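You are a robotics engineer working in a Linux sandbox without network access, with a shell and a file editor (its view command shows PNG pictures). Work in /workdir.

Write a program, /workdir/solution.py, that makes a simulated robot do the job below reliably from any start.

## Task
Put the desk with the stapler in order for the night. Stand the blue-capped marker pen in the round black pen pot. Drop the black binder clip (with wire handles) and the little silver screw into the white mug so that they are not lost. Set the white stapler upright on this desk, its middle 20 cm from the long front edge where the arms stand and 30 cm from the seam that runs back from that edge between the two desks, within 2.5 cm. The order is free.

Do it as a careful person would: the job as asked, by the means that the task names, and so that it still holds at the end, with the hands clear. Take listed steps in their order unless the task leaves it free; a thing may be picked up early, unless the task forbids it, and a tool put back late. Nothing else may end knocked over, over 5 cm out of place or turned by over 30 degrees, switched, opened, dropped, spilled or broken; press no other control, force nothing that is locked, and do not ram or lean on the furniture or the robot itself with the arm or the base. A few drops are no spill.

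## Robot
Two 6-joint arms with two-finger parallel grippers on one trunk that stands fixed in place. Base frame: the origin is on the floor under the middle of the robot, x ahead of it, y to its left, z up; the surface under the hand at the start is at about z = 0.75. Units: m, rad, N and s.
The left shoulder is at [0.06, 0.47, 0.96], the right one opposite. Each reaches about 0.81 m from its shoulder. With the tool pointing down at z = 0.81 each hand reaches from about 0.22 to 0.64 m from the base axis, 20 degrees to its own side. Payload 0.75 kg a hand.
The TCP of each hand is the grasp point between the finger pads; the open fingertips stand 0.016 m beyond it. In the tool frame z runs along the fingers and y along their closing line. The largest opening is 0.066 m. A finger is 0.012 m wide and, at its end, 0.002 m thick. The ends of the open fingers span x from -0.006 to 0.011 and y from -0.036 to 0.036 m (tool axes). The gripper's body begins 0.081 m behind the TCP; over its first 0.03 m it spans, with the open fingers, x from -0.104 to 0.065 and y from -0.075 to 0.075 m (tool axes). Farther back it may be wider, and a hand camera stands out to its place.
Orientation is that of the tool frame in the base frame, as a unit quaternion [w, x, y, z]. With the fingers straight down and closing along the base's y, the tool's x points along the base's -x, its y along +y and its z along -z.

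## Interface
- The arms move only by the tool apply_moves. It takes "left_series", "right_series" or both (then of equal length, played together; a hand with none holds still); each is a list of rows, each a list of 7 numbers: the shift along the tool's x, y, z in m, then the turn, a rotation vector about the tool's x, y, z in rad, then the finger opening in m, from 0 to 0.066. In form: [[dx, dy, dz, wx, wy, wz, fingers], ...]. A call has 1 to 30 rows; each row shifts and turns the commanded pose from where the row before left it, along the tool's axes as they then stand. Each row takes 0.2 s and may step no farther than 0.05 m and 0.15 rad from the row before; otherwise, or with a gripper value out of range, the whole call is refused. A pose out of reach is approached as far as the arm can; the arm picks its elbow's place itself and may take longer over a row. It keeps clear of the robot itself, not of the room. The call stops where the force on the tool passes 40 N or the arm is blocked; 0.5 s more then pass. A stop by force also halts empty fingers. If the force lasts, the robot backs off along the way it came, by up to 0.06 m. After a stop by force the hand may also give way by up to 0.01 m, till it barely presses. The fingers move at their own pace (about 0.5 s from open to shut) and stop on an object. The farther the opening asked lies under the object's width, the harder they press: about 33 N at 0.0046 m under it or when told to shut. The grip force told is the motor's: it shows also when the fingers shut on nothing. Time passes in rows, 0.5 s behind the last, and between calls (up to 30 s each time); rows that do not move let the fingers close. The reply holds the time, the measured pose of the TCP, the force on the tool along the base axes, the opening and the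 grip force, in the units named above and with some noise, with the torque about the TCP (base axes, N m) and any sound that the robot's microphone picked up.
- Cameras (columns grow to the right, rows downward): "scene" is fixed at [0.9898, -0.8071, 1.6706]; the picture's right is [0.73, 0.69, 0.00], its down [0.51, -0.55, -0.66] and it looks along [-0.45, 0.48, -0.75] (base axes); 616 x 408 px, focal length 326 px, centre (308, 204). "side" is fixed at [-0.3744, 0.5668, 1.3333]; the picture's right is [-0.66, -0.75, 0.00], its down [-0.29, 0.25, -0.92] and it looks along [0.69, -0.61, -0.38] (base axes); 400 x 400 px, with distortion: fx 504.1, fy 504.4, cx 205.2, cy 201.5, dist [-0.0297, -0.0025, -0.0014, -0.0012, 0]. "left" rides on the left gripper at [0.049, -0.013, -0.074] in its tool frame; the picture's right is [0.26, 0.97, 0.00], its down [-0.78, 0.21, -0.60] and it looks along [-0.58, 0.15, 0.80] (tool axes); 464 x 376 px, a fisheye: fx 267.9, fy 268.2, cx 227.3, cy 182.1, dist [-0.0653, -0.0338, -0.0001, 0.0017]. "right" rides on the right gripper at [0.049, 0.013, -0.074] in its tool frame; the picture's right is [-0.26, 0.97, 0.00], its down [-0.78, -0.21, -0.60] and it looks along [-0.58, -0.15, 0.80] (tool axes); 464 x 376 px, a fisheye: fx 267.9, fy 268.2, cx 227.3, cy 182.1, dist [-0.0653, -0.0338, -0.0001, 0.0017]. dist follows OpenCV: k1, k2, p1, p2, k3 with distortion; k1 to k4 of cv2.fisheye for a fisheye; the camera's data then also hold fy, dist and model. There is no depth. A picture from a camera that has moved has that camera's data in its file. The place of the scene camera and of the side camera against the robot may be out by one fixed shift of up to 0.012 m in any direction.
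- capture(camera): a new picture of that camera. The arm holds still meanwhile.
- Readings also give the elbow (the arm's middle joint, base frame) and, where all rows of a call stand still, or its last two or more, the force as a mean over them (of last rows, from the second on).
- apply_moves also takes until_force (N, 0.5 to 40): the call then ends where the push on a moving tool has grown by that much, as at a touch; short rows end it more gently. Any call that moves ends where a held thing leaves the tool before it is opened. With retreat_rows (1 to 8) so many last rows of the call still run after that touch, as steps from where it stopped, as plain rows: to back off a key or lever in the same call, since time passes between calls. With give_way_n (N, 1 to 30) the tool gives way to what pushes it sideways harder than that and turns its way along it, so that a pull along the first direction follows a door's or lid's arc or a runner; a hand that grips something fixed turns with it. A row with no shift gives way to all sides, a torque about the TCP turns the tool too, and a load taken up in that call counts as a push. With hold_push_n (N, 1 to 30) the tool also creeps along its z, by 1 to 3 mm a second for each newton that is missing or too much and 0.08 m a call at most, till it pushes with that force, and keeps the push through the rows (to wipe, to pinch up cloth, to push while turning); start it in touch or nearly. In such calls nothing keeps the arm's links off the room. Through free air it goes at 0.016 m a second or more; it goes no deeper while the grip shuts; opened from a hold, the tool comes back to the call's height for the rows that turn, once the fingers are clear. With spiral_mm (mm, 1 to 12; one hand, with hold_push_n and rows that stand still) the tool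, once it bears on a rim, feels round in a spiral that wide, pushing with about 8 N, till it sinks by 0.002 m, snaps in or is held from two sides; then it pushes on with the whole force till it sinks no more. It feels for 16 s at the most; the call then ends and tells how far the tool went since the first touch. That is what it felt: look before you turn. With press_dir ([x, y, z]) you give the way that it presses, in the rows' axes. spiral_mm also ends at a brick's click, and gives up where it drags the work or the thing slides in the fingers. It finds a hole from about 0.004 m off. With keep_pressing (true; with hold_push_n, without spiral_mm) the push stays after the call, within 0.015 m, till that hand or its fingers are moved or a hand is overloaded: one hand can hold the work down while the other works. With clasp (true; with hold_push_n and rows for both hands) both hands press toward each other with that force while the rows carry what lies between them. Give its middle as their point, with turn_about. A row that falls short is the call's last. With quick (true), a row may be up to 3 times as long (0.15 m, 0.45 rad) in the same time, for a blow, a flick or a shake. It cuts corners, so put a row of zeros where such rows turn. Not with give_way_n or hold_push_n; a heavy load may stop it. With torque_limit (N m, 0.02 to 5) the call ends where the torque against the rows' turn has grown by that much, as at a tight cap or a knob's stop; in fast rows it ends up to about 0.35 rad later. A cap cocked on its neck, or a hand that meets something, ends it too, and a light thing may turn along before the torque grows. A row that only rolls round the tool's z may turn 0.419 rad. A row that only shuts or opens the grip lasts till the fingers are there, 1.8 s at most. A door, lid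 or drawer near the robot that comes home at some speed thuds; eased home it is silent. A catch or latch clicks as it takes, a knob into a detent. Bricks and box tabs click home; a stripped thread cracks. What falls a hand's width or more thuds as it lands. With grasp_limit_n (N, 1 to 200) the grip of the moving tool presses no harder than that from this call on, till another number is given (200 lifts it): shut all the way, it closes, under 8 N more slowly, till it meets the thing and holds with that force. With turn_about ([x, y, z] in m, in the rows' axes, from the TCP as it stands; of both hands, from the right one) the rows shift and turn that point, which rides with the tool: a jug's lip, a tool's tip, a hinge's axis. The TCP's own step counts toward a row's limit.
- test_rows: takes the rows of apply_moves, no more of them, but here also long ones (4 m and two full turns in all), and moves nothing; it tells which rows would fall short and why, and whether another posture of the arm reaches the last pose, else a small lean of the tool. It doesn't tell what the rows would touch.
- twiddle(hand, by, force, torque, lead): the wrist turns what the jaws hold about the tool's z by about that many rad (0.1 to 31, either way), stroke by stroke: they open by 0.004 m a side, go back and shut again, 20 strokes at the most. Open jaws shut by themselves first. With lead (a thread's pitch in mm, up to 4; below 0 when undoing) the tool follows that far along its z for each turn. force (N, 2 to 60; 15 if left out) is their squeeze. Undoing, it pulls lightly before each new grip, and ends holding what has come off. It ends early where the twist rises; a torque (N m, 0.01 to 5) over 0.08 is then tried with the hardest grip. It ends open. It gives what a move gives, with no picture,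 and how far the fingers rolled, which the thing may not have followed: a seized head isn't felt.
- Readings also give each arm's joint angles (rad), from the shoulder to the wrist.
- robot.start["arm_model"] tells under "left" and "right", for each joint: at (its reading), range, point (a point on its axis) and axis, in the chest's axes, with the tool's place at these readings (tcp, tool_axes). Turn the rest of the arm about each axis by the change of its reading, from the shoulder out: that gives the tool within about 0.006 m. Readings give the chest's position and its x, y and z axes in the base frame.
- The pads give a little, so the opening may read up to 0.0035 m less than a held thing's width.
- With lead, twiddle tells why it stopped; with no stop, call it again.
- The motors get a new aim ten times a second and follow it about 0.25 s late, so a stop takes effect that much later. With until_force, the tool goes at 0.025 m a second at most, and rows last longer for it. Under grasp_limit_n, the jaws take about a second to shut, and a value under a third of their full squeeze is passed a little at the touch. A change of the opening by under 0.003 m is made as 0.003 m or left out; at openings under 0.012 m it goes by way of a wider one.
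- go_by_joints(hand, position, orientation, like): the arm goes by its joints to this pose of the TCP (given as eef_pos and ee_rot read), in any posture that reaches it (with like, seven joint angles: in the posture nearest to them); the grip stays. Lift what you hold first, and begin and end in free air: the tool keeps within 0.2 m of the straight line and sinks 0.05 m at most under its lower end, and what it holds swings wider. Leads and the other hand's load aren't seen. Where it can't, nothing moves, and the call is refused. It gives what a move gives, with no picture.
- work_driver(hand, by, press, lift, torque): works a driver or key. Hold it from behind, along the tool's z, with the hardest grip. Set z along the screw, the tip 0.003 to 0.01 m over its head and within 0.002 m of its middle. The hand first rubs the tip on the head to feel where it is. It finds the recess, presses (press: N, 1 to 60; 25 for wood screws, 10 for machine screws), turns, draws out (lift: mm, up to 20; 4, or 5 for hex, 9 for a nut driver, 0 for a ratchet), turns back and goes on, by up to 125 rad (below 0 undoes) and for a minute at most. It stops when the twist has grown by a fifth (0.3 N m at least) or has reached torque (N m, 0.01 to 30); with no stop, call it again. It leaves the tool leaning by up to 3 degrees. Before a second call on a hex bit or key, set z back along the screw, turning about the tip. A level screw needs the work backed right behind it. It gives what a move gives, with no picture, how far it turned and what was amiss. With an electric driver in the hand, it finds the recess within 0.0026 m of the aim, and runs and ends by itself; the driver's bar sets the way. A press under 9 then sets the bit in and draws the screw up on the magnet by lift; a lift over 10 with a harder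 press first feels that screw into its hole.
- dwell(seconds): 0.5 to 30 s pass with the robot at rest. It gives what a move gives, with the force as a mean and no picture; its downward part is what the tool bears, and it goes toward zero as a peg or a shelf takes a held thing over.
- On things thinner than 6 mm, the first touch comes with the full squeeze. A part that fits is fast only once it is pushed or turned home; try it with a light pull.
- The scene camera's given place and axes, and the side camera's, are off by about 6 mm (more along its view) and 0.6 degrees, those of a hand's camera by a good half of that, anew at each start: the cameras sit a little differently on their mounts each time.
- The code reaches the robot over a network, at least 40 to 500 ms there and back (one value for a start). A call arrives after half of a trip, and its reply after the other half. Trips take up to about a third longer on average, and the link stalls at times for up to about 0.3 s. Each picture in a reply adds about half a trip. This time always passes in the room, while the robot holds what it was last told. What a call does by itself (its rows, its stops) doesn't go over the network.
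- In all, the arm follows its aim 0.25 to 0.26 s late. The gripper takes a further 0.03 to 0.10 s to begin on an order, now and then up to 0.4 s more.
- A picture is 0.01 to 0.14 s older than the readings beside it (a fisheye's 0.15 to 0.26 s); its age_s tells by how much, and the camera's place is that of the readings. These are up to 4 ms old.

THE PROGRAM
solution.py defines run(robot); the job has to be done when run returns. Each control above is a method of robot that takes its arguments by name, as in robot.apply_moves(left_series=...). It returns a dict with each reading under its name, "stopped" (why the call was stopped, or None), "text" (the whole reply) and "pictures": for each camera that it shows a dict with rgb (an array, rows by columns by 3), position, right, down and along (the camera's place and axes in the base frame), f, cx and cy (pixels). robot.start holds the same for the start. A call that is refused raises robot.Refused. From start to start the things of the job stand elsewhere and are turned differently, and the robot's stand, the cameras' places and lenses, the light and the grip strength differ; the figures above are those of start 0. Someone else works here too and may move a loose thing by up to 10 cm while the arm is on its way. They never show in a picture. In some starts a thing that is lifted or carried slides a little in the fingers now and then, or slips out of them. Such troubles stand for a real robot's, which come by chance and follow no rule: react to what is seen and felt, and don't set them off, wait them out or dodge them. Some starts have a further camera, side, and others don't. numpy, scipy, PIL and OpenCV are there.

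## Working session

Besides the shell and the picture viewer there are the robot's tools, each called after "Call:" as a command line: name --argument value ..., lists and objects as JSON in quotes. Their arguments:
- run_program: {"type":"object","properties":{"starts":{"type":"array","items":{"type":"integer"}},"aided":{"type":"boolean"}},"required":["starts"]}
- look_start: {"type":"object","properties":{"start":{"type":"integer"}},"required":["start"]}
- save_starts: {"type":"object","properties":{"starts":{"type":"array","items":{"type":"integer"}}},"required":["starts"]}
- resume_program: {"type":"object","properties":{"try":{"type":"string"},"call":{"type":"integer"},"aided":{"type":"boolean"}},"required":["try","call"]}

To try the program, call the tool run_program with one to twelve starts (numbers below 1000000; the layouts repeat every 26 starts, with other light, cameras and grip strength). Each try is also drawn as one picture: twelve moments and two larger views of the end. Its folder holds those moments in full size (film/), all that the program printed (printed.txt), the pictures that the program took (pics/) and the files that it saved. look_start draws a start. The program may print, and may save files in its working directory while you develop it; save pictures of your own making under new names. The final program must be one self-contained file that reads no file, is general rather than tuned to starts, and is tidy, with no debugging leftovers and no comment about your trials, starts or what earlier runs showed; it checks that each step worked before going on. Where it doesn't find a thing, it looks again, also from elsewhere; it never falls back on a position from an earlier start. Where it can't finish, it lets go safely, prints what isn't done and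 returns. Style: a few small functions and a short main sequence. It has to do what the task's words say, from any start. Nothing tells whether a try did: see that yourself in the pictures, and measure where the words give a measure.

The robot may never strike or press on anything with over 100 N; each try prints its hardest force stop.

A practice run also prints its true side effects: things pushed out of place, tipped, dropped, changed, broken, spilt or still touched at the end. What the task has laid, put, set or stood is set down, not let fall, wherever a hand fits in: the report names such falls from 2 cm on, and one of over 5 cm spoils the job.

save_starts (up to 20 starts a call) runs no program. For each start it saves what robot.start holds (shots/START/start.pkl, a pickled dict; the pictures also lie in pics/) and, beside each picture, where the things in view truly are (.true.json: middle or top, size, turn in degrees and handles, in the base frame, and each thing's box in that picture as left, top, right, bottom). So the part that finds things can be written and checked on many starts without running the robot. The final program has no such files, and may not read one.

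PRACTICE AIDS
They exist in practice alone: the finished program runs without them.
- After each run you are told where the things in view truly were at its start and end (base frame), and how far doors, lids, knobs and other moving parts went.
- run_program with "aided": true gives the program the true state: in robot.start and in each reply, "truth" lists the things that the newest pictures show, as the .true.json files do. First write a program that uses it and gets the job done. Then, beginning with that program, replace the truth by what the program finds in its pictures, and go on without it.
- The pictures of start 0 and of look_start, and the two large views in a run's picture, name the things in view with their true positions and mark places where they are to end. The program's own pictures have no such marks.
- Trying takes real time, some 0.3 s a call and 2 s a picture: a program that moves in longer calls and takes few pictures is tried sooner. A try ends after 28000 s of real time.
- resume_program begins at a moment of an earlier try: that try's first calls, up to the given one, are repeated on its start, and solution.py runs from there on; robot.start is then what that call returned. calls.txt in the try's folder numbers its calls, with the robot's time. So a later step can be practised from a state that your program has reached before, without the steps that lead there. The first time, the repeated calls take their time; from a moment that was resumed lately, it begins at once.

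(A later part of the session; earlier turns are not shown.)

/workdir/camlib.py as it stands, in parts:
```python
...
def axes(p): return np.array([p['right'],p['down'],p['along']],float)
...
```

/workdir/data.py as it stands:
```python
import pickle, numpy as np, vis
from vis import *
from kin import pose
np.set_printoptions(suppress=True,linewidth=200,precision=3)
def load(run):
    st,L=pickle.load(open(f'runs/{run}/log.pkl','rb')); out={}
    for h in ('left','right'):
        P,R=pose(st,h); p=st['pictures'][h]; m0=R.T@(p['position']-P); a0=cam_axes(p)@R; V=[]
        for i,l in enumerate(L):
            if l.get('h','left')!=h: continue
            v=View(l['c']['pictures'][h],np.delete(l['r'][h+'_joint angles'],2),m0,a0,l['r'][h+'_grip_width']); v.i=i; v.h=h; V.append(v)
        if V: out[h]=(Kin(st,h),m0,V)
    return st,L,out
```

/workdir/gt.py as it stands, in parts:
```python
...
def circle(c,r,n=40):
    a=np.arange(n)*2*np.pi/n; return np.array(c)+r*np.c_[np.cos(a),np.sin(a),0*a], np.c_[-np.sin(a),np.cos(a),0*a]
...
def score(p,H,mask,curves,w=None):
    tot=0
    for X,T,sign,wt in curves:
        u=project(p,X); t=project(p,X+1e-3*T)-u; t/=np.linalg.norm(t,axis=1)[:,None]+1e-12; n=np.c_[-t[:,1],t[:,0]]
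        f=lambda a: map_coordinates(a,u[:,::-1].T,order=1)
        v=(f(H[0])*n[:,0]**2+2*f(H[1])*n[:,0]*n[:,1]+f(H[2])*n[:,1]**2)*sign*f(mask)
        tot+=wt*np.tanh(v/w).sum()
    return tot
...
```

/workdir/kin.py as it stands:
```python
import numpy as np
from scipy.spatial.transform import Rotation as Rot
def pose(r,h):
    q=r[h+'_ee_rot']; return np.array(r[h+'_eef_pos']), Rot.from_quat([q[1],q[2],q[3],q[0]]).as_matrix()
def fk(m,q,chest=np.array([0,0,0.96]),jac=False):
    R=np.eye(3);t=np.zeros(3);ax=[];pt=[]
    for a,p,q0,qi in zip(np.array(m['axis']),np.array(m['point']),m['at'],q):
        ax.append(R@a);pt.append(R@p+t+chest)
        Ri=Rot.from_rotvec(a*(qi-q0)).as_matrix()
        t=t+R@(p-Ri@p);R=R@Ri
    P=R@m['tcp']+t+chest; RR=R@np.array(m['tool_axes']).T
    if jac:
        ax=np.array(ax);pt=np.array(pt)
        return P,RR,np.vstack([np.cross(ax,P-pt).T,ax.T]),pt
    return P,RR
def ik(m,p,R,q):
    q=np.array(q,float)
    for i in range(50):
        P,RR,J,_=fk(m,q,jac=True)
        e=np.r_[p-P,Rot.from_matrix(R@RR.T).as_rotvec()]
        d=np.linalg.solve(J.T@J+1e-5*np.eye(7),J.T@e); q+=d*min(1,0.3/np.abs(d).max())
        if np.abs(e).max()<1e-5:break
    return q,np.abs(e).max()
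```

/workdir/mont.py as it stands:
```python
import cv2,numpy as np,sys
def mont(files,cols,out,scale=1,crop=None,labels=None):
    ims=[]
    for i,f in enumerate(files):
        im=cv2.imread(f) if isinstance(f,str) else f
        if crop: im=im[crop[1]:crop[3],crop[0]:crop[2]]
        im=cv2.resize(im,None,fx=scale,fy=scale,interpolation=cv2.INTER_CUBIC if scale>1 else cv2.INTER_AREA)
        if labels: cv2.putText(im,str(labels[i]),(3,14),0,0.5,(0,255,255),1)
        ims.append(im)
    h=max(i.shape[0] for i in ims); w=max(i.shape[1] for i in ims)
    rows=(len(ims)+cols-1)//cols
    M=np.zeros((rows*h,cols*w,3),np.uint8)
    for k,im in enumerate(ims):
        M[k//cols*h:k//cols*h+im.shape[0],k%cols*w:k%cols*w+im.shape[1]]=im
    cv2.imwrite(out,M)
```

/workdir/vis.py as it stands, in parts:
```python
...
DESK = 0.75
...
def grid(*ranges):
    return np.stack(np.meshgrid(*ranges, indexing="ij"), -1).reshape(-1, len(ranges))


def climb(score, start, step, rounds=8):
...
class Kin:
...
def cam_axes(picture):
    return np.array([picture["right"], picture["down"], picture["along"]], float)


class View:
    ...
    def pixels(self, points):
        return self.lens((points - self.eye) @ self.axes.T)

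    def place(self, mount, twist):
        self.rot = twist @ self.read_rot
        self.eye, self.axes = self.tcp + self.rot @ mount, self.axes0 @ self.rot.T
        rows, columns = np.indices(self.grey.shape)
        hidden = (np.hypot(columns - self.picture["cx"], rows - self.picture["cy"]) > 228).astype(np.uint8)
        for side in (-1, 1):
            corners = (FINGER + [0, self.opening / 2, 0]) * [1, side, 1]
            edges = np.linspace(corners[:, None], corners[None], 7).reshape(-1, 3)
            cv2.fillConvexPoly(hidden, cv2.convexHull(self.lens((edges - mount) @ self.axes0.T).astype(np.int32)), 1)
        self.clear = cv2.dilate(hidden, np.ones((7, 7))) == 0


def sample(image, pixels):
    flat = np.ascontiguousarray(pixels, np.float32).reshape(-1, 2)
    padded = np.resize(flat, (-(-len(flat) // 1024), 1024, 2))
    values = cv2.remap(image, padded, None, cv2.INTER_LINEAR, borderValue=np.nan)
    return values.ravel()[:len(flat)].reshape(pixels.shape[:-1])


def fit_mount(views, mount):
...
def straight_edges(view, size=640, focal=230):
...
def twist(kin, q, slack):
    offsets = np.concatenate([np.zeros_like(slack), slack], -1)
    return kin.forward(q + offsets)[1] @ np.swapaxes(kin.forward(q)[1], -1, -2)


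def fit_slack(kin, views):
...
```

```bash
cd /workdir && python - <<'EOF'
s=open('vis.py').read()
s=s.replace('''        self.clear = cv2.dilate(hidden, np.ones((7, 7))) == 0
''','''        self.clear = cv2.dilate(hidden, np.ones((7, 7))) == 0
        slope = np.hypot(*np.gradient(self.grey))
        busy = np.log(cv2.GaussianBlur(slope, (0, 0), 1.0) + 2 * np.median(slope[self.clear]))
        self.layers = {name: np.where(self.clear, layer, np.nan).astype(np.float32)
                       for name, layer in (("grey", self.grey), ("blue", self.blue), ("busy", busy))}
''')
s+='''

def outline(x, half_length, half_width, heights, margin, count=24):
    """Points around a rectangle grown by margin; its height above the desk runs through heights from end to end."""
    angle = (np.arange(count) + 0.5) * 2 * np.pi / count
    out = np.c_[np.cos(angle), np.sin(angle)]
    if half_length:
        ends = 2 * max(1, round(count / 4 * half_width / (half_length + half_width)))
        sides = count // 2 - ends
        half = np.r_[np.c_[np.linspace(-1, 1, 2 * sides + 1)[1::2], np.ones(sides)],
                     np.c_[np.ones(ends), np.linspace(-1, 1, 2 * ends + 1)[1::2]]]
        out = np.r_[half, -half]
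    flat = out * [half_length + margin, half_width + margin]
    return np.c_[flat + [x, 0], DESK + np.interp(out[:, 0], np.linspace(-1, 1, len(heights)), heights)]


def cue(layer, contrast, shape, high, low):
    return layer, contrast, outline(*shape, high), outline(*shape, low)


CAP, BARREL = (0.044, 0.0235, 0.0095, [0.009]), (-0.021, 0.041, 0.009, [0.009])
CLIP, WIRES = (0, 0.010, 0.016, [0.012, 0.004]), (0.027, 0.015, 0.005, [0.004])
LID = (-0.004, 0.054, 0.013, [0.029, 0.049, 0.059])
LOOKS = {
    "pen": [cue("blue", 0.4, CAP, -0.003, 0.003), cue("blue", 0.4, CAP, -0.007, 0.008), cue("grey", 0.15, BARREL, -0.004, 0.003)],
    "clip": [cue("grey", 0.6, CLIP, 0.003, -0.002), cue("grey", 0.8, CLIP, 0.011, -0.005), cue("grey", 0.1, WIRES, 0.007, -0.001)],
    "screw": [cue("busy", 0.8, (0, 0, 0, [0.006]), 0.005, 0.012), cue("busy", 0.8, (0, 0, 0, [0.006]), 0.003, 0.017)],
    "stapler": [cue("grey", 0.12, LID, -0.002, 0.002), cue("grey", 0.15, LID, -0.006, 0.006)],
    "mug": [cue("grey", 0.15, (0, 0, 0, [0.095]), 0.037, 0.032), cue("grey", 0.15, (0, 0, 0, [0.095]), 0.037, 0.042), cue("grey", 0.3, (0, 0, 0, [0.095]), 0.037, 0.02)],
    "pot": [cue("grey", 0.4, (0, 0, 0, [0.096]), 0.045, 0.038), cue("grey", 0.6, (0, 0, 0, [0.004]), 0.046, 0.032)],
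}
ROUND = ("screw", "mug", "pot")


def placed(points, poses):
    cos, sin = np.cos(poses[..., 2:]), np.sin(poses[..., 2:])
    x, y, z = points.T
    return np.stack(np.broadcast_arrays(poses[..., :1] + cos * x - sin * y, poses[..., 1:2] + sin * x + cos * y, z), -1)


def likeness(view, cues, poses):
    scores = []
    for layer, contrast, *sides in cues:
        high, low = (sample(view.layers[layer], view.pixels(placed(points, poses))) for points in sides)
        votes = np.tanh((high - low) / contrast)
        scores.append(np.nansum(votes, 1) / np.maximum(np.isfinite(votes).sum(1), 0.75 * votes.shape[1]))
    return (np.mean(scores, 0) + np.min(scores, 0)) / 2


def match(view, name, low, high, top=8):
    cues = LOOKS[name]
    step, yaws = (0.004, [0]) if name in ROUND else (0.007, np.arange(0, 2 * np.pi, np.pi / 12))
    spots = grid(np.arange(low[0], high[0], step), np.arange(low[1], high[1], step), [0])
    spots = spots[np.isfinite(sample(view.layers["grey"], view.pixels(spots + [0, 0, cues[0][2][:, 2].mean()])))]
    if not len(spots):
        return []
    scores = np.array([likeness(view, cues, spots + [0, 0, yaw]) for yaw in yaws])
    spots[:, 2], scores = np.take(yaws, scores.argmax(0)), scores.max(0)
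    found = []
    for _ in range(top):
        best = spots[scores.argmax()]
        scores[np.linalg.norm((spots - best)[:, :2], axis=1) < 0.015] = -1
        found.append(climb(lambda poses: likeness(view, cues, poses), best, [step / 2, step / 2, 0 if name in ROUND else 0.12]))
    return sorted(found, key=lambda f: -f[1])
'''
open('vis.py','w').write(s)
EOF
cat >> data.py <<'EOF'
def things(st,L):
    T={t['name']:t for t in st['truth']}
    for l in L:
        for t in l['c'].get('truth',[]): T.setdefault(t['name'],t)
    return T
def poses(T):
    def P(n,d=0,a=0):
        t=T[n]; y=np.radians(t['yaw'])+a; return np.array([t['centre'][0]+d*np.cos(y),t['centre'][1]+d*np.sin(y),y])
    return dict(pen=P('marker pen'),pot=P('pen pot'),screw=P('furniture screw'),mug=P('mug',-0.019),clip=P('binder clip',-0.0165,np.pi/2),stapler=P('stapler'))
def calibrated(run):
    st,L,H=load(run); out=[]
    for h,(K,m0,V) in H.items():
        m,s=fit_mount(V[:4],m0)
        for v in V: v.place(m,np.eye(3)); v.edges=straight_edges(v)
        d=fit_slack(K,V[:6])
        for v in V: v.place(m,twist(K,v.q,d))
        out+=V
    return st,L,out
def wrap(a): return (a+np.pi)%(2*np.pi)-np.pi
EOF
cat > t4.py <<'EOF'
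from data import *
import sys,time
R=[]
for run in ['005_start2','005_start3','005_start4','005_start6']:
    st,L,V=calibrated(run); T=things(st,L); P=poses(T); back=T['front right desk']['top'][0]+0.31
    for n in sys.argv[1:]:
        t=time.time(); E=[];F=[];miss=[]
        for v in V[::2]:
            f=match(v,n,(0.18,-0.4),(back-0.06,0.56))
            pts=np.concatenate([c[3] for c in LOOKS[n]]); vis_=np.isfinite(sample(v.layers['grey'],v.pixels(placed(pts,P[n])))).mean()
            d=np.linalg.norm(v.eye-np.r_[P[n][:2],0.76])
            ok=[(p,s) for p,s in f if np.linalg.norm((p-P[n])[:2])<0.04]; bad=[(p,s) for p,s in f if np.linalg.norm((p-P[n])[:2])>=0.04]
            if bad: F.append((bad[0][1],v.i,*bad[0][0][:2]))
            if vis_>0.9 and d<0.55:
                if ok: e=ok[0][0]-P[n]; E.append((ok[0][1],e[0]*1e3,e[1]*1e3,np.degrees(wrap(e[2])),d,v.i))
                else: miss.append(v.i)
        E=np.array(E); F=np.array(sorted(F)[::-1])
        print(run,n,'t %.2f'%((time.time()-t)/len(V[::2])),'miss',miss,'\n  true',np.sort(E[:,0]).round(2),'\n  err med',np.median(E[:,1:4],0).round(1),'mad',np.median(np.abs(E[:,1:4]-np.median(E[:,1:4],0)),0).round(1),'\n  false',F[:3].round(2).tolist())
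EOF
python t4.py pen clip screw stapler mug pot
```

```text
005_start2 pen t 0.51 miss [] 
  true [0.84 0.85 0.87 0.9  0.91] 
  err med [-4.4  2.3  0.1] mad [1.5 5.7 0. ] 
  false [[0.59, 30.0, 0.2, 0.02], [0.57, 38.0, 0.2, 0.01], [0.5, 12.0, 0.2, -0.01]]
005_start2 clip t 0.47 miss [] 
  true [0.5  0.55 0.56 0.59 0.59 0.6  0.61 0.62 0.65 0.65] 
  err med [-4.5 -2.   4.5] mad [2.4 5.5 8.5] 
  false [[0.69, 16.0, 0.72, 0.17], [0.64, 30.0, 0.72, 0.17], [0.6, 34.0, 0.7, -0.3]]
005_start2 screw t 0.08 miss [] 
  true [0.81 0.87 0.93 0.93 0.94 0.94 0.94 0.97] 
  err med [ -3.6  -7.6 -18. ] mad [1.6 1.9 0. ] 
  false [[0.96, 42.0, 0.29, -0.24], [0.96, 32.0, 0.28, -0.25], [0.94, 34.0, 0.28, -0.25]]
005_start2 stapler t 0.30 miss [] 
  true [0.82 0.83 0.86 0.87 0.93 0.94] 
  err med [ -3.3   7.3 -77.8] mad [ 0.3  7.7 78.4] 
  false [[1.0, 34.0, 0.19, -0.2], [0.91, 22.0, 0.66, 0.24], [0.88, 32.0, 0.19, -0.14]]
005_start2 mug t 0.09 miss [] 
  true [0.36 0.52 0.56 0.61 0.74 0.76] 
  err med [ -0.1  -1.1 -43. ] mad [1.1 1.9 0. ] 
  false [[0.45, 4.0, 0.47, -0.05], [0.28, 14.0, 0.66, 0.2], [0.27, 22.0, 0.67, 0.28]]
005_start2 pot t 0.06 miss [] 
  true [0.68 0.73 0.76] 
  err med [  0.3   5.2 115. ] mad [1.1 0.9 0. ] 
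  false [[0.4, 26.0, 0.73, 0.17], [0.38, 14.0, 0.46, 0.37], [0.35, 10.0, 0.46, 0.35]]
005_start3 pen t 0.47 miss [] 
  true [0.81 0.84 0.88 0.89 0.93 0.93 0.94 0.95 0.95] 
  err med [-0.1  0.6  1. ] mad [2.2 2.  0.7] 
  false [[0.48, 42.0, 0.29, 0.08], [0.47, 26.0, 0.28, 0.08], [0.47, 8.0, 0.28, 0.08]]
005_start3 clip t 0.48 miss [] 
  true [0.55 0.56 0.58 0.58 0.58 0.6  0.61 0.62 0.64 0.65] 
  err med [ 1.8  0.6 -1.3] mad [1.5 3.8 7.4] 
  false [[0.81, 16.0, 0.65, 0.29], [0.79, 10.0, 0.64, 0.3], [0.69, 8.0, 0.65, 0.29]]
005_start3 screw t 0.07 miss [22] 
  true [0.78 0.86 0.88 0.89 0.9  0.91 0.91 0.92 0.93 0.94 0.96 0.96 0.97 0.98] 
  err med [  0.9  -1.  -13. ] mad [1.2 1.1 0. ] 
  false [[0.94, 6.0, 0.61, 0.21], [0.91, 10.0, 0.43, 0.04], [0.91, 14.0, 0.48, 0.07]]
005_start3 stapler t 0.29 miss [] 
  true [0.85 0.9  0.9  0.93 0.95 0.96] 
  err med [0.9 3.7 0.8] mad [ 0.5  1.5 80.5] 
  false [[0.89, 28.0, 0.61, 0.25], [0.89, 2.0, 0.61, 0.25], [0.88, 22.0, 0.61, 0.25]]
005_start3 mug t 0.08 miss [8] 
  true [0.3  0.63 0.73 0.75 0.81] 
  err med [ 0.8  0.  76. ] mad [0.8 1.4 0. ] 
  false [[0.38, 34.0, 0.44, -0.11], [0.29, 16.0, 0.59, 0.24], [0.28, 6.0, 0.63, 0.19]]
005_start3 pot t 0.06 miss [] 
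  true [0.64 0.73 0.76] 
  err med [   3.3   -0.2 -172. ] mad [0.4 0.8 0. ] 
  false [[0.41, 2.0, 0.45, 0.05], [0.38, 28.0, 0.4, 0.42], [0.37, 36.0, 0.4, 0.42]]
005_start4 pen t 0.50 miss [] 
  true [0.89 0.89 0.9  0.91 0.91 0.94] 
  err med [-2.2  3.  -1. ] mad [1.  1.1 0.4] 
  false [[0.42, 22.0, 0.23, 0.11], [0.41, 20.0, 0.35, 0.08], [0.41, 0.0, 0.35, 0.1]]
005_start4 clip t 0.49 miss [] 
  true [0.58 0.59 0.6  0.63 0.65] 
  err med [-3.4  3.9 -0.5] mad [2.5 4.6 8.8] 
  false [[0.69, 24.0, 0.67, 0.21], [0.67, 30.0, 0.68, -0.25], [0.66, 40.0, 0.68, -0.23]]
005_start4 screw t 0.07 miss [] 
  true [0.87 0.88 0.88 0.9  0.91 0.91 0.92 0.92] 
  err med [  0.3   0.1 142. ] mad [1.1 0.7 0. ] 
  false [[0.85, 22.0, 0.45, 0.04], [0.84, 12.0, 0.61, 0.5], [0.84, 26.0, 0.67, 0.32]]
005_start4 stapler t 0.31 miss [] 
  true [0.85 0.9 ] 
  err med [  -5.8   23.3 -176.3] mad [0.2 5.2 0.1] 
  false [[0.87, 2.0, 0.61, 0.22], [0.8, 18.0, 0.66, -0.16], [0.75, 36.0, 0.69, 0.15]]
005_start4 mug t 0.09 miss [] 
  true [0.22 0.26 0.29 0.42 0.47 0.48 0.48 0.58 0.63] 
  err med [-1.9 -1.2 31. ] mad [2.6 0.4 0. ] 
  false [[0.3, 36.0, 0.59, 0.16], [0.3, 20.0, 0.68, 0.21], [0.28, 4.0, 0.63, 0.25]]
005_start4 pot t 0.07 miss [] 
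  true [0.66 0.78] 
  err med [ -6.5   0.4 159. ] mad [4.  5.5 0. ] 
  false [[0.44, 14.0, 0.48, 0.46], [0.38, 4.0, 0.68, 0.19], [0.34, 12.0, 0.47, 0.45]]
005_start6 pen t 0.52 miss [] 
  true [0.76 0.88 0.89 0.9  0.9  0.92] 
  err med [ 2.   4.  -0.8] mad [0.7 1.7 0.5] 
  false [[0.46, 36.0, 0.37, -0.12], [0.46, 42.0, 0.37, -0.1], [0.42, 22.0, 0.61, 0.24]]
005_start6 clip t 0.46 miss [] 
  true [0.56 0.57 0.59 0.62 0.63 0.63 0.63 0.64 0.65 0.68] 
  err med [-3.2 -3.5 -2.8] mad [1.6 1.2 6.3] 
  false [[0.78, 26.0, 0.61, 0.16], [0.71, 12.0, 0.61, 0.16], [0.69, 4.0, 0.62, 0.17]]
005_start6 screw t 0.06 miss [26] 
  true [0.8  0.89 0.9  0.91 0.95] 
  err med [ -2.    0.7 132. ] mad [0.1 1.4 0. ] 
  false [[0.87, 16.0, 0.56, 0.15], [0.87, 32.0, 0.39, -0.22], [0.86, 40.0, 0.21, -0.09]]
005_start6 stapler t 0.29 miss [] 
  true [0.74 0.85 0.86 0.86 0.86 0.86 0.86 0.87 0.9  0.94] 
  err med [-3.6  2.8  0.1] mad [7.2 3.  1.6] 
  false [[0.87, 22.0, 0.56, 0.19], [0.85, 24.0, 0.63, 0.1], [0.85, 4.0, 0.55, 0.18]]
005_start6 mug t 0.08 miss [] 
  true [0.17 0.19 0.36 0.36 0.37 0.53 0.77 0.85 0.9  0.93] 
  err med [  -3.6    1.7 -119. ] mad [2.2 1.8 0. ] 
  false [[0.35, 40.0, 0.45, -0.23], [0.29, 42.0, 0.51, 0.05], [0.28, 24.0, 0.53, 0.12]]
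005_start6 pot t 0.06 miss [] 
  true [0.67 0.86] 
  err med [ 3.9  1.4 78. ] mad [1.5 5.5 0. ] 
  false [[0.47, 20.0, 0.45, 0.3], [0.44, 18.0, 0.46, 0.31], [0.41, 14.0, 0.45, 0.3]]
```

```bash
cd /workdir && cat > t5.py <<'EOF'
from data import *
import sys
from mont import mont
n=sys.argv[1]; size=float(sys.argv[2]); ims=[]; lab=[]
for run in ['005_start2','005_start3','005_start4','005_start6']:
    st,L,V=calibrated(run); T=things(st,L); P=poses(T); k=0
    for v in V:
        pts=np.concatenate([c[3] for c in LOOKS[n]]); vis_=np.isfinite(sample(v.layers['grey'],v.pixels(placed(pts,P[n])))).mean()
        d=np.linalg.norm(v.eye-np.r_[P[n][:2],0.76])
        if vis_<0.9 or d>0.5 or k>=7: continue
        k+=1
        f=match(v,n,P[n][:2]-0.02,P[n][:2]+0.02,2)[0]
        c=v.pixels(placed(pts,P[n])).mean(0); z=240/(size*268/d)
        M=np.array([[z,0,120-z*c[0]],[0,z,120-z*c[1]]]); im=cv2.warpAffine(np.clip(v.picture['rgb'][...,::-1]*1.4,0,255).astype(np.uint8),M,(240,240),flags=cv2.INTER_CUBIC)
        if len(sys.argv)>3:
          for cu in LOOKS[n][:1]:
            for u in v.pixels(placed((cu[2]+cu[3])/2,f[0])): cv2.circle(im,tuple((M@np.r_[u,1]).round().astype(int).tolist()),1,(0,0,255),-1)
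        ims.append(im); lab.append('%s %d %.2f'%(run[-1],v.i,f[1]))
mont(ims,7,'v/a.png',labels=lab)
EOF
python t5.py stapler 0.17 1; cp v/a.png v/b.png; python t5.py mug 0.2
```

```text
(no output)
```

View /workdir/v/b.png

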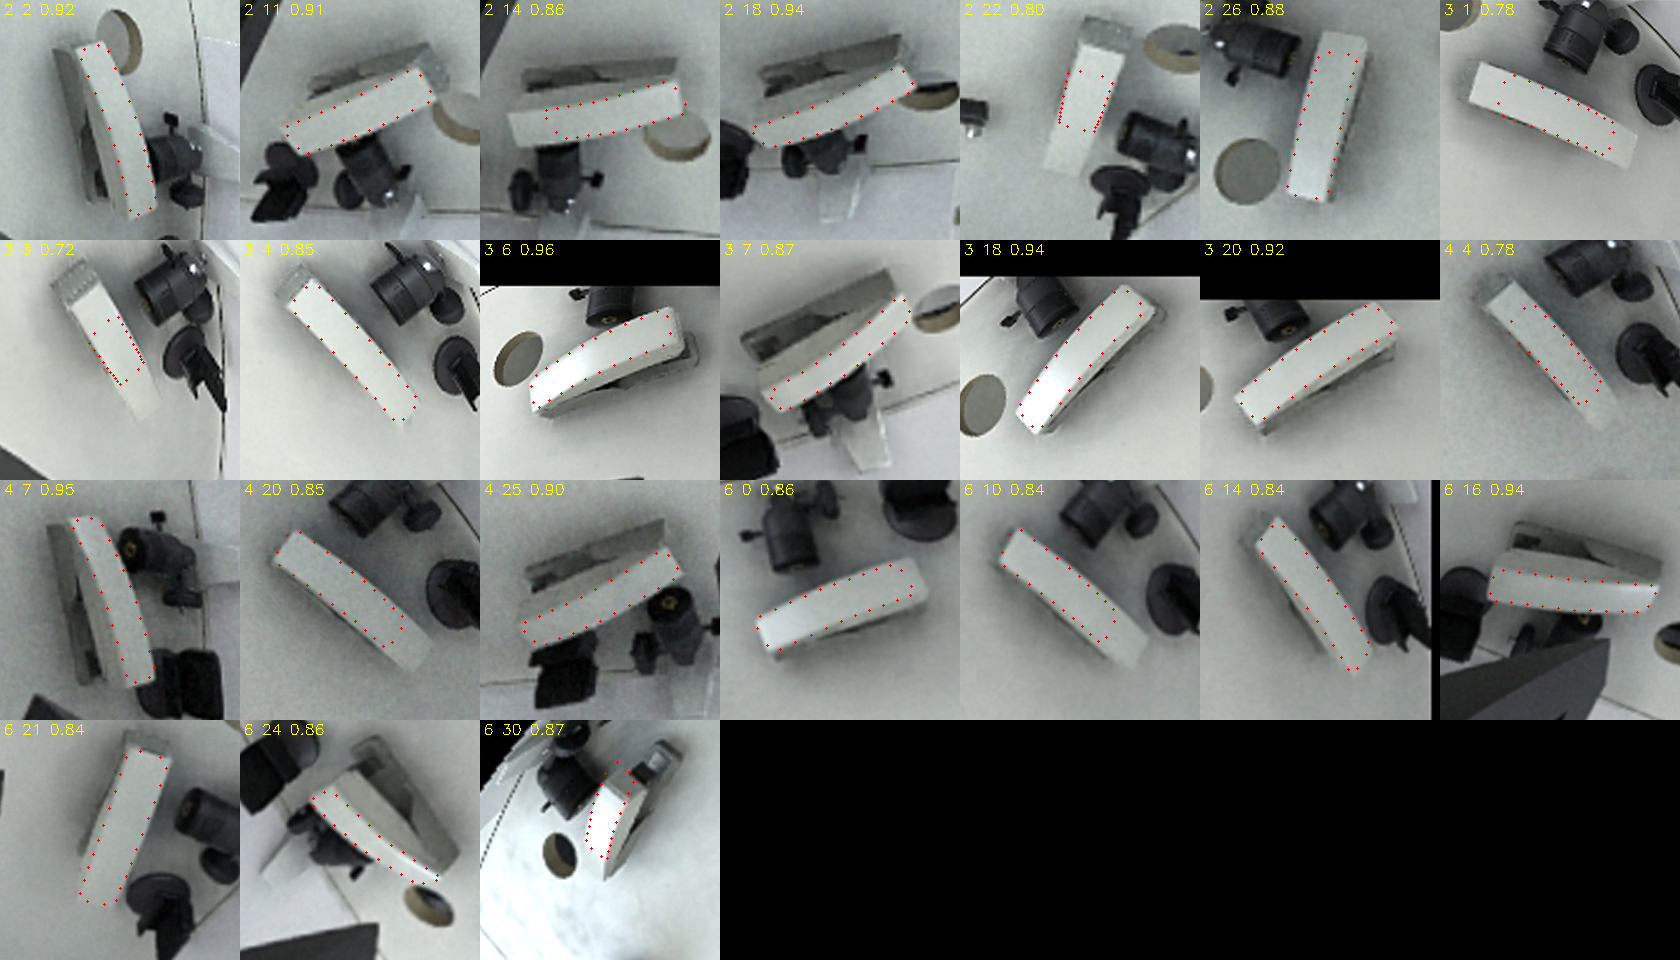

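View /workdir/v/a.png

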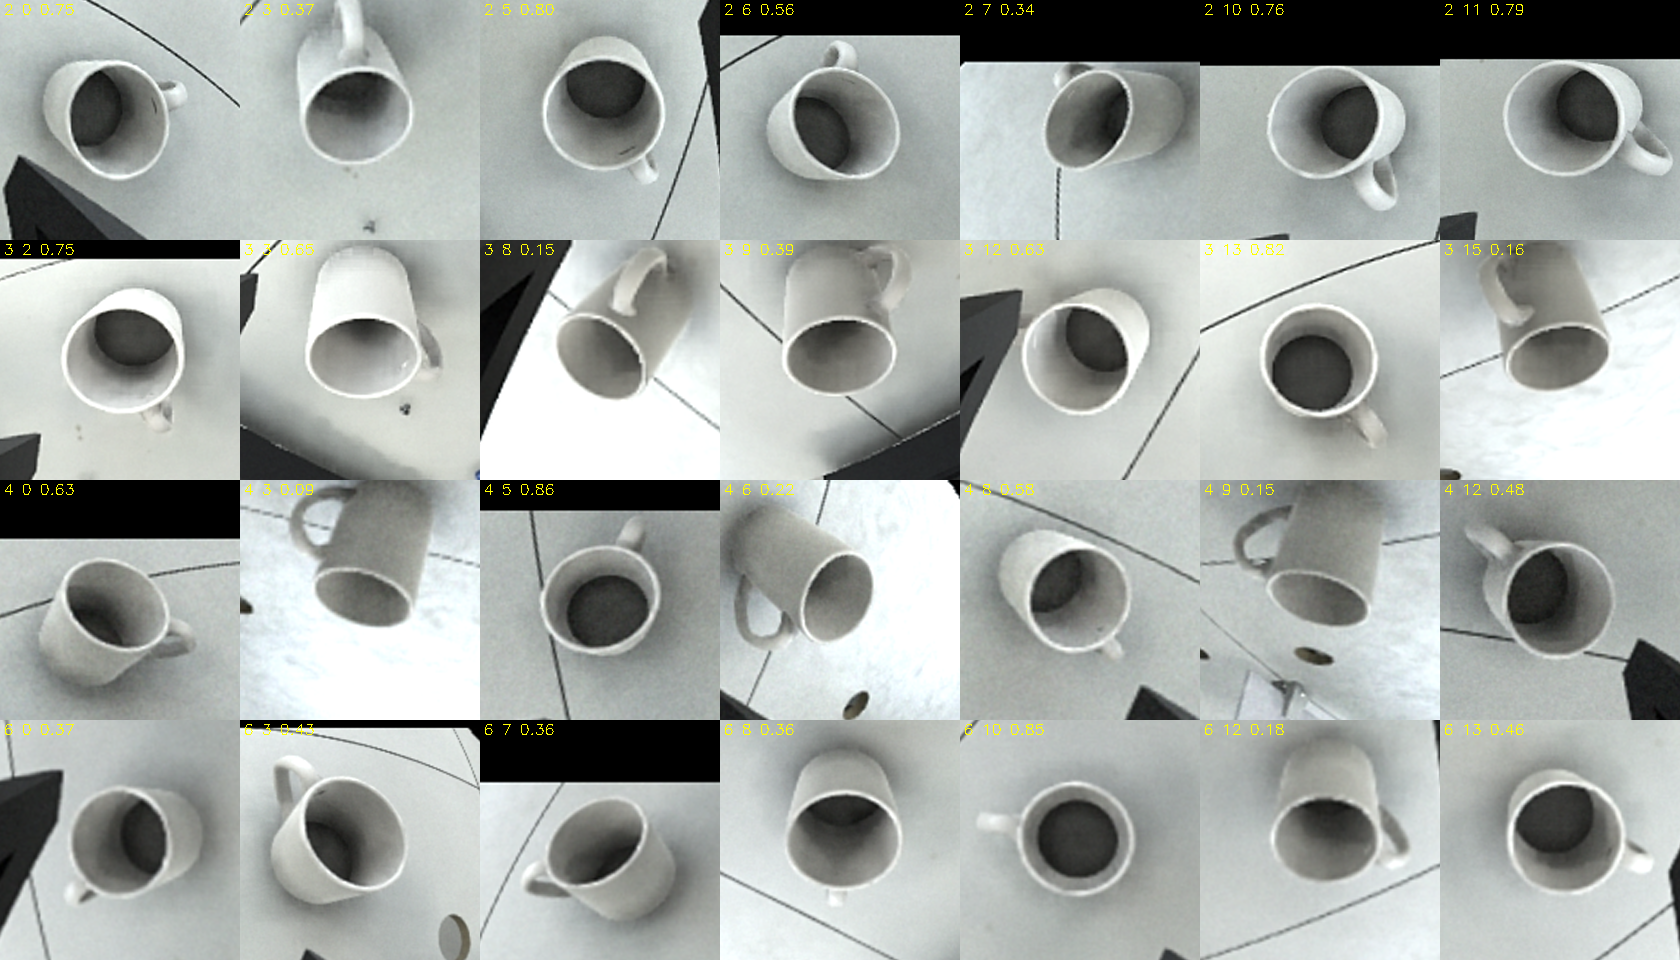

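```bash
cd /workdir && cat > t6.py <<'EOF'
from data import *
import sys
from mont import mont
n=sys.argv[1]; size=float(sys.argv[2]); A=[];B=[]
def crop(v,p,Z=120):
    X=np.r_[p[:2],0.756]; d=np.linalg.norm(v.eye-X); c=v.pixels(X); z=Z/(size*268/d)
    M=np.array([[z,0,Z/2-z*c[0]],[0,z,Z/2-z*c[1]]]); return cv2.warpAffine(np.clip(v.picture['rgb'][...,::-1]*1.3,0,255).astype(np.uint8),M,(Z,Z),flags=cv2.INTER_CUBIC),d
for run in ['005_start2','005_start3','005_start4','005_start6']:
    st,L,V=calibrated(run); T=things(st,L); P=poses(T); back=T['front right desk']['top'][0]+0.31; a=[];b=[]
    for v in V[::2]:
        for p,s in match(v,n,(0.18,-0.4),(back-0.06,0.56),4):
            im,d=crop(v,p); (a if np.linalg.norm((p-P[n])[:2])<0.02 else b).append((s,im,'%.2f %.2f'%(s,d)))
    a=a[:7]; b=sorted(b,key=lambda t:-t[0])[:21]; A+=a; B+=b
A=A+B
mont([t[1] for t in A],14,'v/a.png',labels=[t[2] for t in A])
EOF
python t6.py screw 0.07
```

```text
(no output)
```

View /workdir/v/a.png

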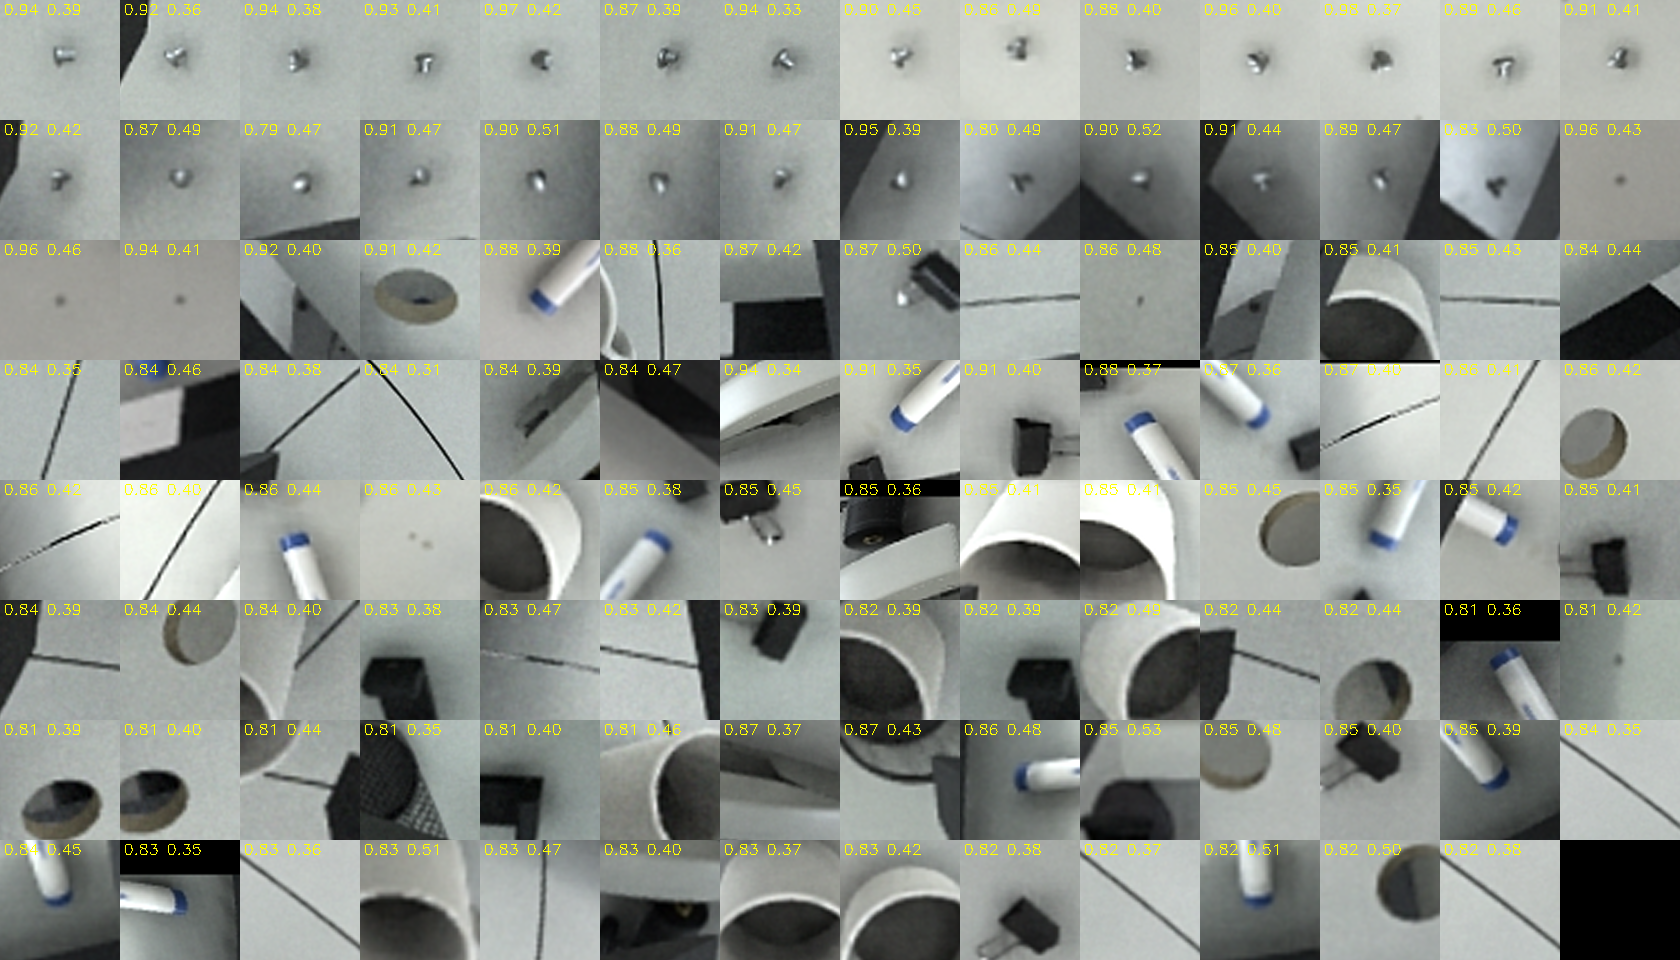

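```bash
cd /workdir && cat > sol.py <<'EOF'
"""Tidy the desk: pen into the pot, clip and screw into the mug, stapler onto its spot."""
import itertools
from collections import namedtuple

import cv2
import numpy as np
from scipy.ndimage import gaussian_filter1d, maximum_filter
from scipy.spatial.transform import Rotation

DESK, DESK_DEPTH = 0.75, 0.60
FROM_FRONT, FROM_SEAM = 0.20, 0.30
UP = np.array([0.0, 0.0, 1.0])
DOWN = np.diag([-1.0, 1.0, -1.0])
OPEN = 0.066
PAD = np.array([0.005, 0.0, 0.008])
PARK = np.array([0.0, -0.5, 1.8, 0.0, 1.75, 0.0])


class Retry(Exception):
    """A step did not work out."""


# ---------------------------------------------------------------- geometry

def turn(axes, *angles):
    angles = np.stack(np.broadcast_arrays(*angles), -1)
    return Rotation.from_euler(axes, angles.reshape(-1, len(axes))).as_matrix().reshape(angles.shape[:-1] + (3, 3))


def inverse(rot):
    return np.swapaxes(rot, -1, -2)


def wrap(angle):
    return (angle + np.pi) % (2 * np.pi) - np.pi


def grid(*ranges):
    return np.stack(np.meshgrid(*ranges, indexing="ij"), -1).reshape(-1, len(ranges))


def placed(points, poses):
    """A thing's own points in the base frame, for poses (x, y, yaw) on the desk."""
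    cos, sin = np.cos(poses[..., 2:]), np.sin(poses[..., 2:])
    x, y, z = points.T
    return np.stack(np.broadcast_arrays(poses[..., :1] + cos * x - sin * y, poses[..., 1:2] + sin * x + cos * y, z + DESK), -1)


def climb(score, start, step, rounds=8):
    """Pattern search for the top of a vectorised score."""
    moves = np.unique(grid(*[(0, -1, 1)] * len(start)) * step, axis=0)
    for k in range(rounds):
        tries = start + moves * 0.7 ** k
        values = score(tries)
        start = tries[values.argmax()]
    return start, values.max()


# ---------------------------------------------------------------- pictures

TIP_OUTLINE = np.array([[0.0157, 0.0155, -0.015], [0.010, 0, 0.016], [0, 0, 0.016], [-0.0123, 0.003, -0.020]])
FINGER = np.array([[x, y, z] for x, z, thick in ((0.010, 0.016, 0.002), (0, 0.016, 0.002), (0.028, -0.048, 0.027),
                   (0.031, -0.07, 0.03), (-0.024, -0.058, 0.025), (-0.024, -0.08, 0.04)) for y in (0, thick)])


def camera_axes(picture):
    return np.array([picture["right"], picture["down"], picture["along"]], float)


def sample(image, pixels):
    flat = np.asarray(pixels, np.float32).reshape(-1, 2)
    values = cv2.remap(image, np.resize(flat, (len(flat) // 1024 + 1, 1024, 2)), None, cv2.INTER_LINEAR, borderValue=np.nan)
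    return values.ravel()[:len(flat)].reshape(pixels.shape[:-1])


class View:
    """A hand camera's picture, with the camera's corrected place and the fingers masked out."""

    def __init__(self, arm, picture):
        self.arm, self.picture, self.joints, self.opening, self.load = arm, picture, arm.joints(), arm.width(), arm.load
        rgb = cv2.GaussianBlur(picture["rgb"].astype(np.float32), (0, 0), 0.8) + 8
        self.grey, self.blue = np.log(rgb.mean(2)), np.log(rgb[..., 2] / rgb[..., 0])
        self.place()

    def lens(self, rays):
        x, y, z = np.moveaxis(rays.astype(np.float32), -1, 0)
        radius = np.sqrt(x * x + y * y) + 1e-9
        angle = np.minimum(np.arctan2(radius, z), 1.3)
        scale = angle * np.polyval(np.float32([*self.picture["dist"][::-1], 1]), angle * angle) / radius
        f, fy, cx, cy = (float(self.picture[key]) for key in ("f", "fy", "cx", "cy"))
        return np.stack([x * scale * f + cx, y * scale * fy + cy], -1)

    def tool_pixels(self, points):
        return self.lens((points - self.arm.mount) @ self.arm.camera_axes.T)

    def read(self, layer, points):
        """The layer's values where points of the base frame show; NaN where they are hidden."""
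        return sample(self.layers[layer], self.lens((points - self.eye) @ self.axes.T))

    def place(self):
        arm = self.arm
        rot = camera_axes(self.picture).T @ arm.camera_axes
        tcp = self.picture["position"] - rot @ arm.given_mount - UP * arm.height_error
        rot = arm.twist(self.joints, arm.slack) @ rot
        self.eye, self.axes = tcp + rot @ arm.mount, arm.camera_axes @ rot.T
        rows, columns = np.indices(self.grey.shape)
        hidden = (np.hypot(columns - self.picture["cx"], rows - self.picture["cy"]) > 228).astype(np.uint8)
        bodies = [(FINGER + [0, self.opening / 2, 0]) * [1, side, 1] for side in (-1, 1)]
        if len(self.load):
            bodies.append((self.load[:, None, :3] + self.load[:, None, 3:] * np.r_[np.eye(3), -np.eye(3)]).reshape(-1, 3))
        for corners in bodies:
            edges = self.tool_pixels(np.linspace(corners[:, None], corners[None], 7).reshape(-1, 3))
            cv2.fillConvexPoly(hidden, cv2.convexHull(edges.astype(np.int32)), 1)
        self.clear = cv2.dilate(hidden, np.ones((7, 7))) == 0
        busy = np.log(cv2.GaussianBlur(np.hypot(*np.gradient(self.grey)), (0, 0), 1.0) + 0.02)
        self.layers = {name: np.where(self.clear, layer, np.nan).astype(np.float32)
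                       for name, layer in (("grey", self.grey), ("blue", self.blue), ("busy", busy))}

    def straight_edges(self, size=640, focal=230):
        """Normals of the planes through the camera and each straight edge; the longer the edge, the longer its normal."""
        rays = np.c_[grid(range(size), range(size))[:, ::-1] - size / 2, np.full(size * size, focal)]
        flat = np.nan_to_num(np.exp(sample(self.grey - np.median(self.grey[self.clear]), self.lens(rays))))
        lines = cv2.createLineSegmentDetector(quant=1.0).detect(np.clip(flat * 140, 0, 255).astype(np.uint8).reshape(size, size))[0]
        ends = np.insert(np.zeros((0, 2, 2)) if lines is None else lines.reshape(-1, 2, 2) - size / 2, 2, focal, -1)
        ends /= np.linalg.norm(ends, axis=-1, keepdims=True)
        seen = np.isfinite(sample(self.layers["grey"], self.lens(np.linspace(ends[:, 0], ends[:, 1], 7)))).mean(0) > 0.7
        normals = np.cross(ends[:, 0], ends[:, 1])
        return normals[seen & (np.linalg.norm(normals, axis=1) > 0.08)] @ camera_axes(self.picture)


def fit_mount(views):
    """Where the camera sits on the hand, from the outline of the fingertips."""
    view, grey = views[0], np.max([v.grey for v in views], 0)
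    points = np.linspace(TIP_OUTLINE[:-1], TIP_OUTLINE[1:], 12)[1:-1].reshape(-1, 3) + [0, view.opening / 2, 0]
    along = np.tile(np.diff(TIP_OUTLINE, axis=0), (10, 1))
    points, along = np.r_[points, points * [1, -1, 1]], np.r_[along, along * [-1, 1, -1]]
    tangent = view.tool_pixels(points + along * 0.01) - view.tool_pixels(points)
    inward = tangent[:, ::-1] * [1, -1] / np.linalg.norm(tangent, axis=1, keepdims=True)

    def contrast(shifts):
        at = view.tool_pixels(points - shifts[:, None])
        return sum(np.tanh(sample(grey, at - w * inward) - sample(grey, at + w * inward)).mean(1) for w in (1.5, 4))
    shifts = grid(*[np.linspace(-0.009, 0.009, 13)] * 3)
    return view.arm.mount + climb(contrast, shifts[contrast(shifts).argmax()], 0.001)[0]


def fit_slack(views):
    """The offsets of the three wrist joints that make the room's straight edges run along the base axes."""
    edges = [view.straight_edges() for view in views]

    def squareness(slacks, width):
        total = -10 * (slacks ** 2).sum(1)
        for view, normals in zip(views, edges):
            length = np.linalg.norm(normals, axis=1)
            askew = np.abs(view.arm.twist(view.joints, slacks) @ normals.T).min(1) / length
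            total += np.exp(-(askew / width) ** 2) @ length
        return total
    slacks = grid(*[np.linspace(-0.12, 0.12, 13)] * 3)
    return climb(lambda tries: squareness(tries, 0.015), slacks[squareness(slacks, 0.03).argmax()], 0.01, 10)[0]


def find_seam(views, axis, across, along):
    """Where a thin dark line crosses this axis of the desk."""
    offsets = np.arange(*across, 0.001)
    points = np.insert(grid(offsets, np.linspace(*along, 40))[:, [axis, 1 - axis]], 2, DESK, 1)
    aside, votes = np.eye(3)[axis] * 0.006, 0
    for view in views:
        depth = np.minimum(view.read("grey", points - aside), view.read("grey", points + aside)) - view.read("grey", points)
        votes += np.nan_to_num(np.tanh(depth / 0.15)).clip(0) / np.linalg.norm(points - view.eye, axis=1) ** 3
    votes = gaussian_filter1d(votes.reshape(len(offsets), -1).sum(1), 4)
    if votes.max() < 2.5 * np.median(votes):
        raise Retry("the seams between the desks were not found")
    return offsets[votes.argmax()]


# ---------------------------------------------------------------- the things

def outline(x, half_length, half_width, heights, margin):
    """Points round a rectangle (or a point) grown by margin, whose height runs through heights from end to end."""
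    angles = np.arange(24) * np.pi / 12
    unit = np.c_[np.cos(angles), np.sin(angles)]
    if half_length:
        half = np.r_[grid(np.linspace(-0.88, 0.88, 8), [1]), grid([1], np.linspace(-0.6, 0.6, 4))]
        unit = np.r_[half, -half]
    return np.c_[unit * [half_length + margin, half_width + margin] + [x, 0],
                 np.interp(unit[:, 0], np.linspace(-1, 1, len(heights)), heights)]


def cue(layer, contrast, shape, high, low):
    """The layer is higher, by about contrast or more, on the shape's outline grown by high than on that grown by low."""
    return layer, contrast, outline(*shape, high), outline(*shape, low)


def ring(height):
    return 0, 0, 0, [height]


CAP, BARREL = (0.044, 0.0235, 0.0095, [0.009]), (-0.021, 0.041, 0.009, [0.009])
JAWS, WIRES = (0, 0.010, 0.016, [0.012, 0.004]), (0.027, 0.015, 0.005, [0.004])
LID = (-0.004, 0.054, 0.013, [0.029, 0.049, 0.059])
CUES = {
    "pen": [cue("blue", 0.4, CAP, -0.003, 0.004), cue("blue", 0.4, CAP, -0.007, 0.008), cue("grey", 0.15, BARREL, -0.004, 0.003)],
    "clip": [cue("grey", 0.6, JAWS, 0.004, -0.002), cue("grey", 0.8, JAWS, 0.011, -0.005), cue("grey", 0.1, WIRES, 0.007, -0.001)],
    "screw": [cue("busy", 0.8, ring(0.006), 0.005, 0.012), cue("busy", 0.8, ring(0.006), 0.003, 0.017)],
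    "stapler": [cue("grey", 0.12, LID, -0.002, 0.002), cue("grey", 0.15, LID, -0.006, 0.006)],
    "mug": [cue("grey", 0.15, ring(0.095), 0.037, 0.032), cue("grey", 0.3, ring(0.095), 0.037, 0.02)],
    "pot": [cue("grey", 0.4, ring(0.096), 0.045, 0.038), cue("grey", 0.6, ring(0.004), 0.046, 0.032)],
}
ROUND = ("screw", "mug", "pot")
SURE = {"pen": 0.5, "clip": 0.3, "screw": 0.5, "stapler": 0.4, "mug": 0.4, "pot": 0.3}


def likeness(view, name, poses):
    """How well the picture agrees with the thing at each pose, and how much of the thing would show."""
    scores, shown = [], []
    for layer, contrast, high, low in CUES[name]:
        votes = np.tanh((view.read(layer, placed(high, poses)) - view.read(layer, placed(low, poses))) / contrast)
        count = np.isfinite(votes).sum(1)
        mean = np.nansum(votes, 1) / np.maximum(count, 1)
        scores.append(mean - 0.6 * np.sqrt(np.nansum((votes - mean[:, None]) ** 2, 1) / np.maximum(count, 1)))
        shown.append(count / votes.shape[1])
    return np.mean(scores, 0), np.min(shown, 0)
EOF
cat > t7.py <<'EOF'
# coverage of survey poses
from data import *
st=pickle.load(open('shots/1/start.pkl','rb')); import k2
DOWN=np.diag([-1.,1,-1]); X=grid(np.arange(0.2,0.85,0.01),np.arange(-0.45,0.62,0.01),[0.755])
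C={}
for h,s in (('left',1),('right',-1)):
    P,R=pose(st,h); p=st['pictures'][h]; m0=R.T@(p['position']-P); a0=cam_axes(p)@R; v=View(p,None,m0,a0,0.066); v.place(m0,np.eye(3)); K=k2.Kin(st,h)
    cl=cv2.erode(v.clear.astype(np.float32),np.ones((25,25)),borderValue=0,borderType=cv2.BORDER_CONSTANT)
    for x,y,yaw,t in grid((0.3,0.4,0.5),(0.1,0.2,0.3,0.4),np.arange(-180,180,45),(0,20)):
        R=turn('ZY',np.radians(s*yaw),np.radians(t))@DOWN; pp=np.array([x,s*y,1.03]); q=K.ik(pp,R,np.zeros(6))
        if q is None or q[4]<0.3 or abs(q[5])>2.8: continue
        v.eye=pp+R@m0; v.axes=a0@R.T; d=X-v.eye; D=np.linalg.norm(d,axis=1)
        ok=np.nan_to_num(sample(cl,v.pixels(X)))>0.9
        C.setdefault((x,y,yaw,t),{})[h]=ok*np.clip((0.56-D)/0.12,0,1)
W=((X[:,0]<0.72)&(X[:,1]>-0.35)&(X[:,1]<0.53))*1.0+0.6*((X[:,0]>0.68)&(X[:,1]>0.3))
C={k:c['left']+c['right'] for k,c in C.items() if len(c)==2}
for n in (4,5):
    sel=list(C)[:n]
    f=lambda S:(W*(1-np.exp(-1.5*sum(C[k] for k in S)))).sum()/W.sum()
    for it in range(4):
        for i in range(n):
            sel[i]=max(C,key=lambda k:f(sel[:i]+[k]+sel[i+1:]))
    print(n,np.array(sel).tolist(),f(sel)); c=sum(C[k] for k in sel).reshape(65,-1)
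    for r in c[::-4]: print(''.join(str(int(min(9,round(a)))) for a in r[::-2]))
EOF
python t7.py
```

```text
4 [[0.4, 0.4, -135.0, 20.0], [0.4, 0.2, 0.0, 20.0], [0.5, 0.4, -90.0, 20.0], [0.5, 0.1, -180.0, 20.0]] 0.895781085230634
000000000000000000000000000000000000000000000000000000
000111111100000000000000000000000000000000000000000011
011111111100000000000000000000000000000000000000000011
111111111101111111111111211111001111111111111111110011
111111112111111111112222211122222211122222111111111112
111111112212222333334433322222222222233344333332222122
011111122223333444434444332222222222334444344443332222
001111222222344443344444333222222223334444333444432222
001112222222344333343323222112222112223223433334432222
000122222222223322222223222111221112223222222233222222
000122222222111222322223222112222112223222233221112222
011122222211111222222223111223223321113222222221111122
111133323322222222222223333244444423333222222222222233
111123222222222222222223333334444333333222222222222222
111101222221122222222223333333333333333322222222211222
111000111221111222222221122221111222211222222222111221
010000011111111111111111111111111111111111111211111111
5 [[0.5, 0.3, -90.0, 20.0], [0.4, 0.2, 0.0, 20.0], [0.5, 0.4, -90.0, 20.0], [0.4, 0.4, -135.0, 20.0], [0.4, 0.1, -135.0, 20.0]] 0.9361553259913392
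000000001100000000000000000000000000000000000000000011
000111111111111000000000000000000000000000000001111111
011111122211111000000000000000000000000000000001111122
111112222212222111111111101111111110011111111112221122
111122223222221111112223232222222222323222111111222223
111112223323333333334334433333333333344334333333333233
011111233334444444433344332233333322334433344444443333
001111233333444443333444333322332233334443333444443333
001112233333344333334444333332112333334444333334433333
000122223333334433344444333333223333334444433344333333
000122222333222332433334333343333433334433343332223332
011122222322222233333334222333223332224333333322222232
111133323433334333334434444344444434444344333334333343
111123222333333433334333334334444334333334333343333332
111101222222233433322222222233333322222222233343322222
111000111221112433222211111111222111111122223343111221
010000011111111121111111111111111111111111111311111111
```

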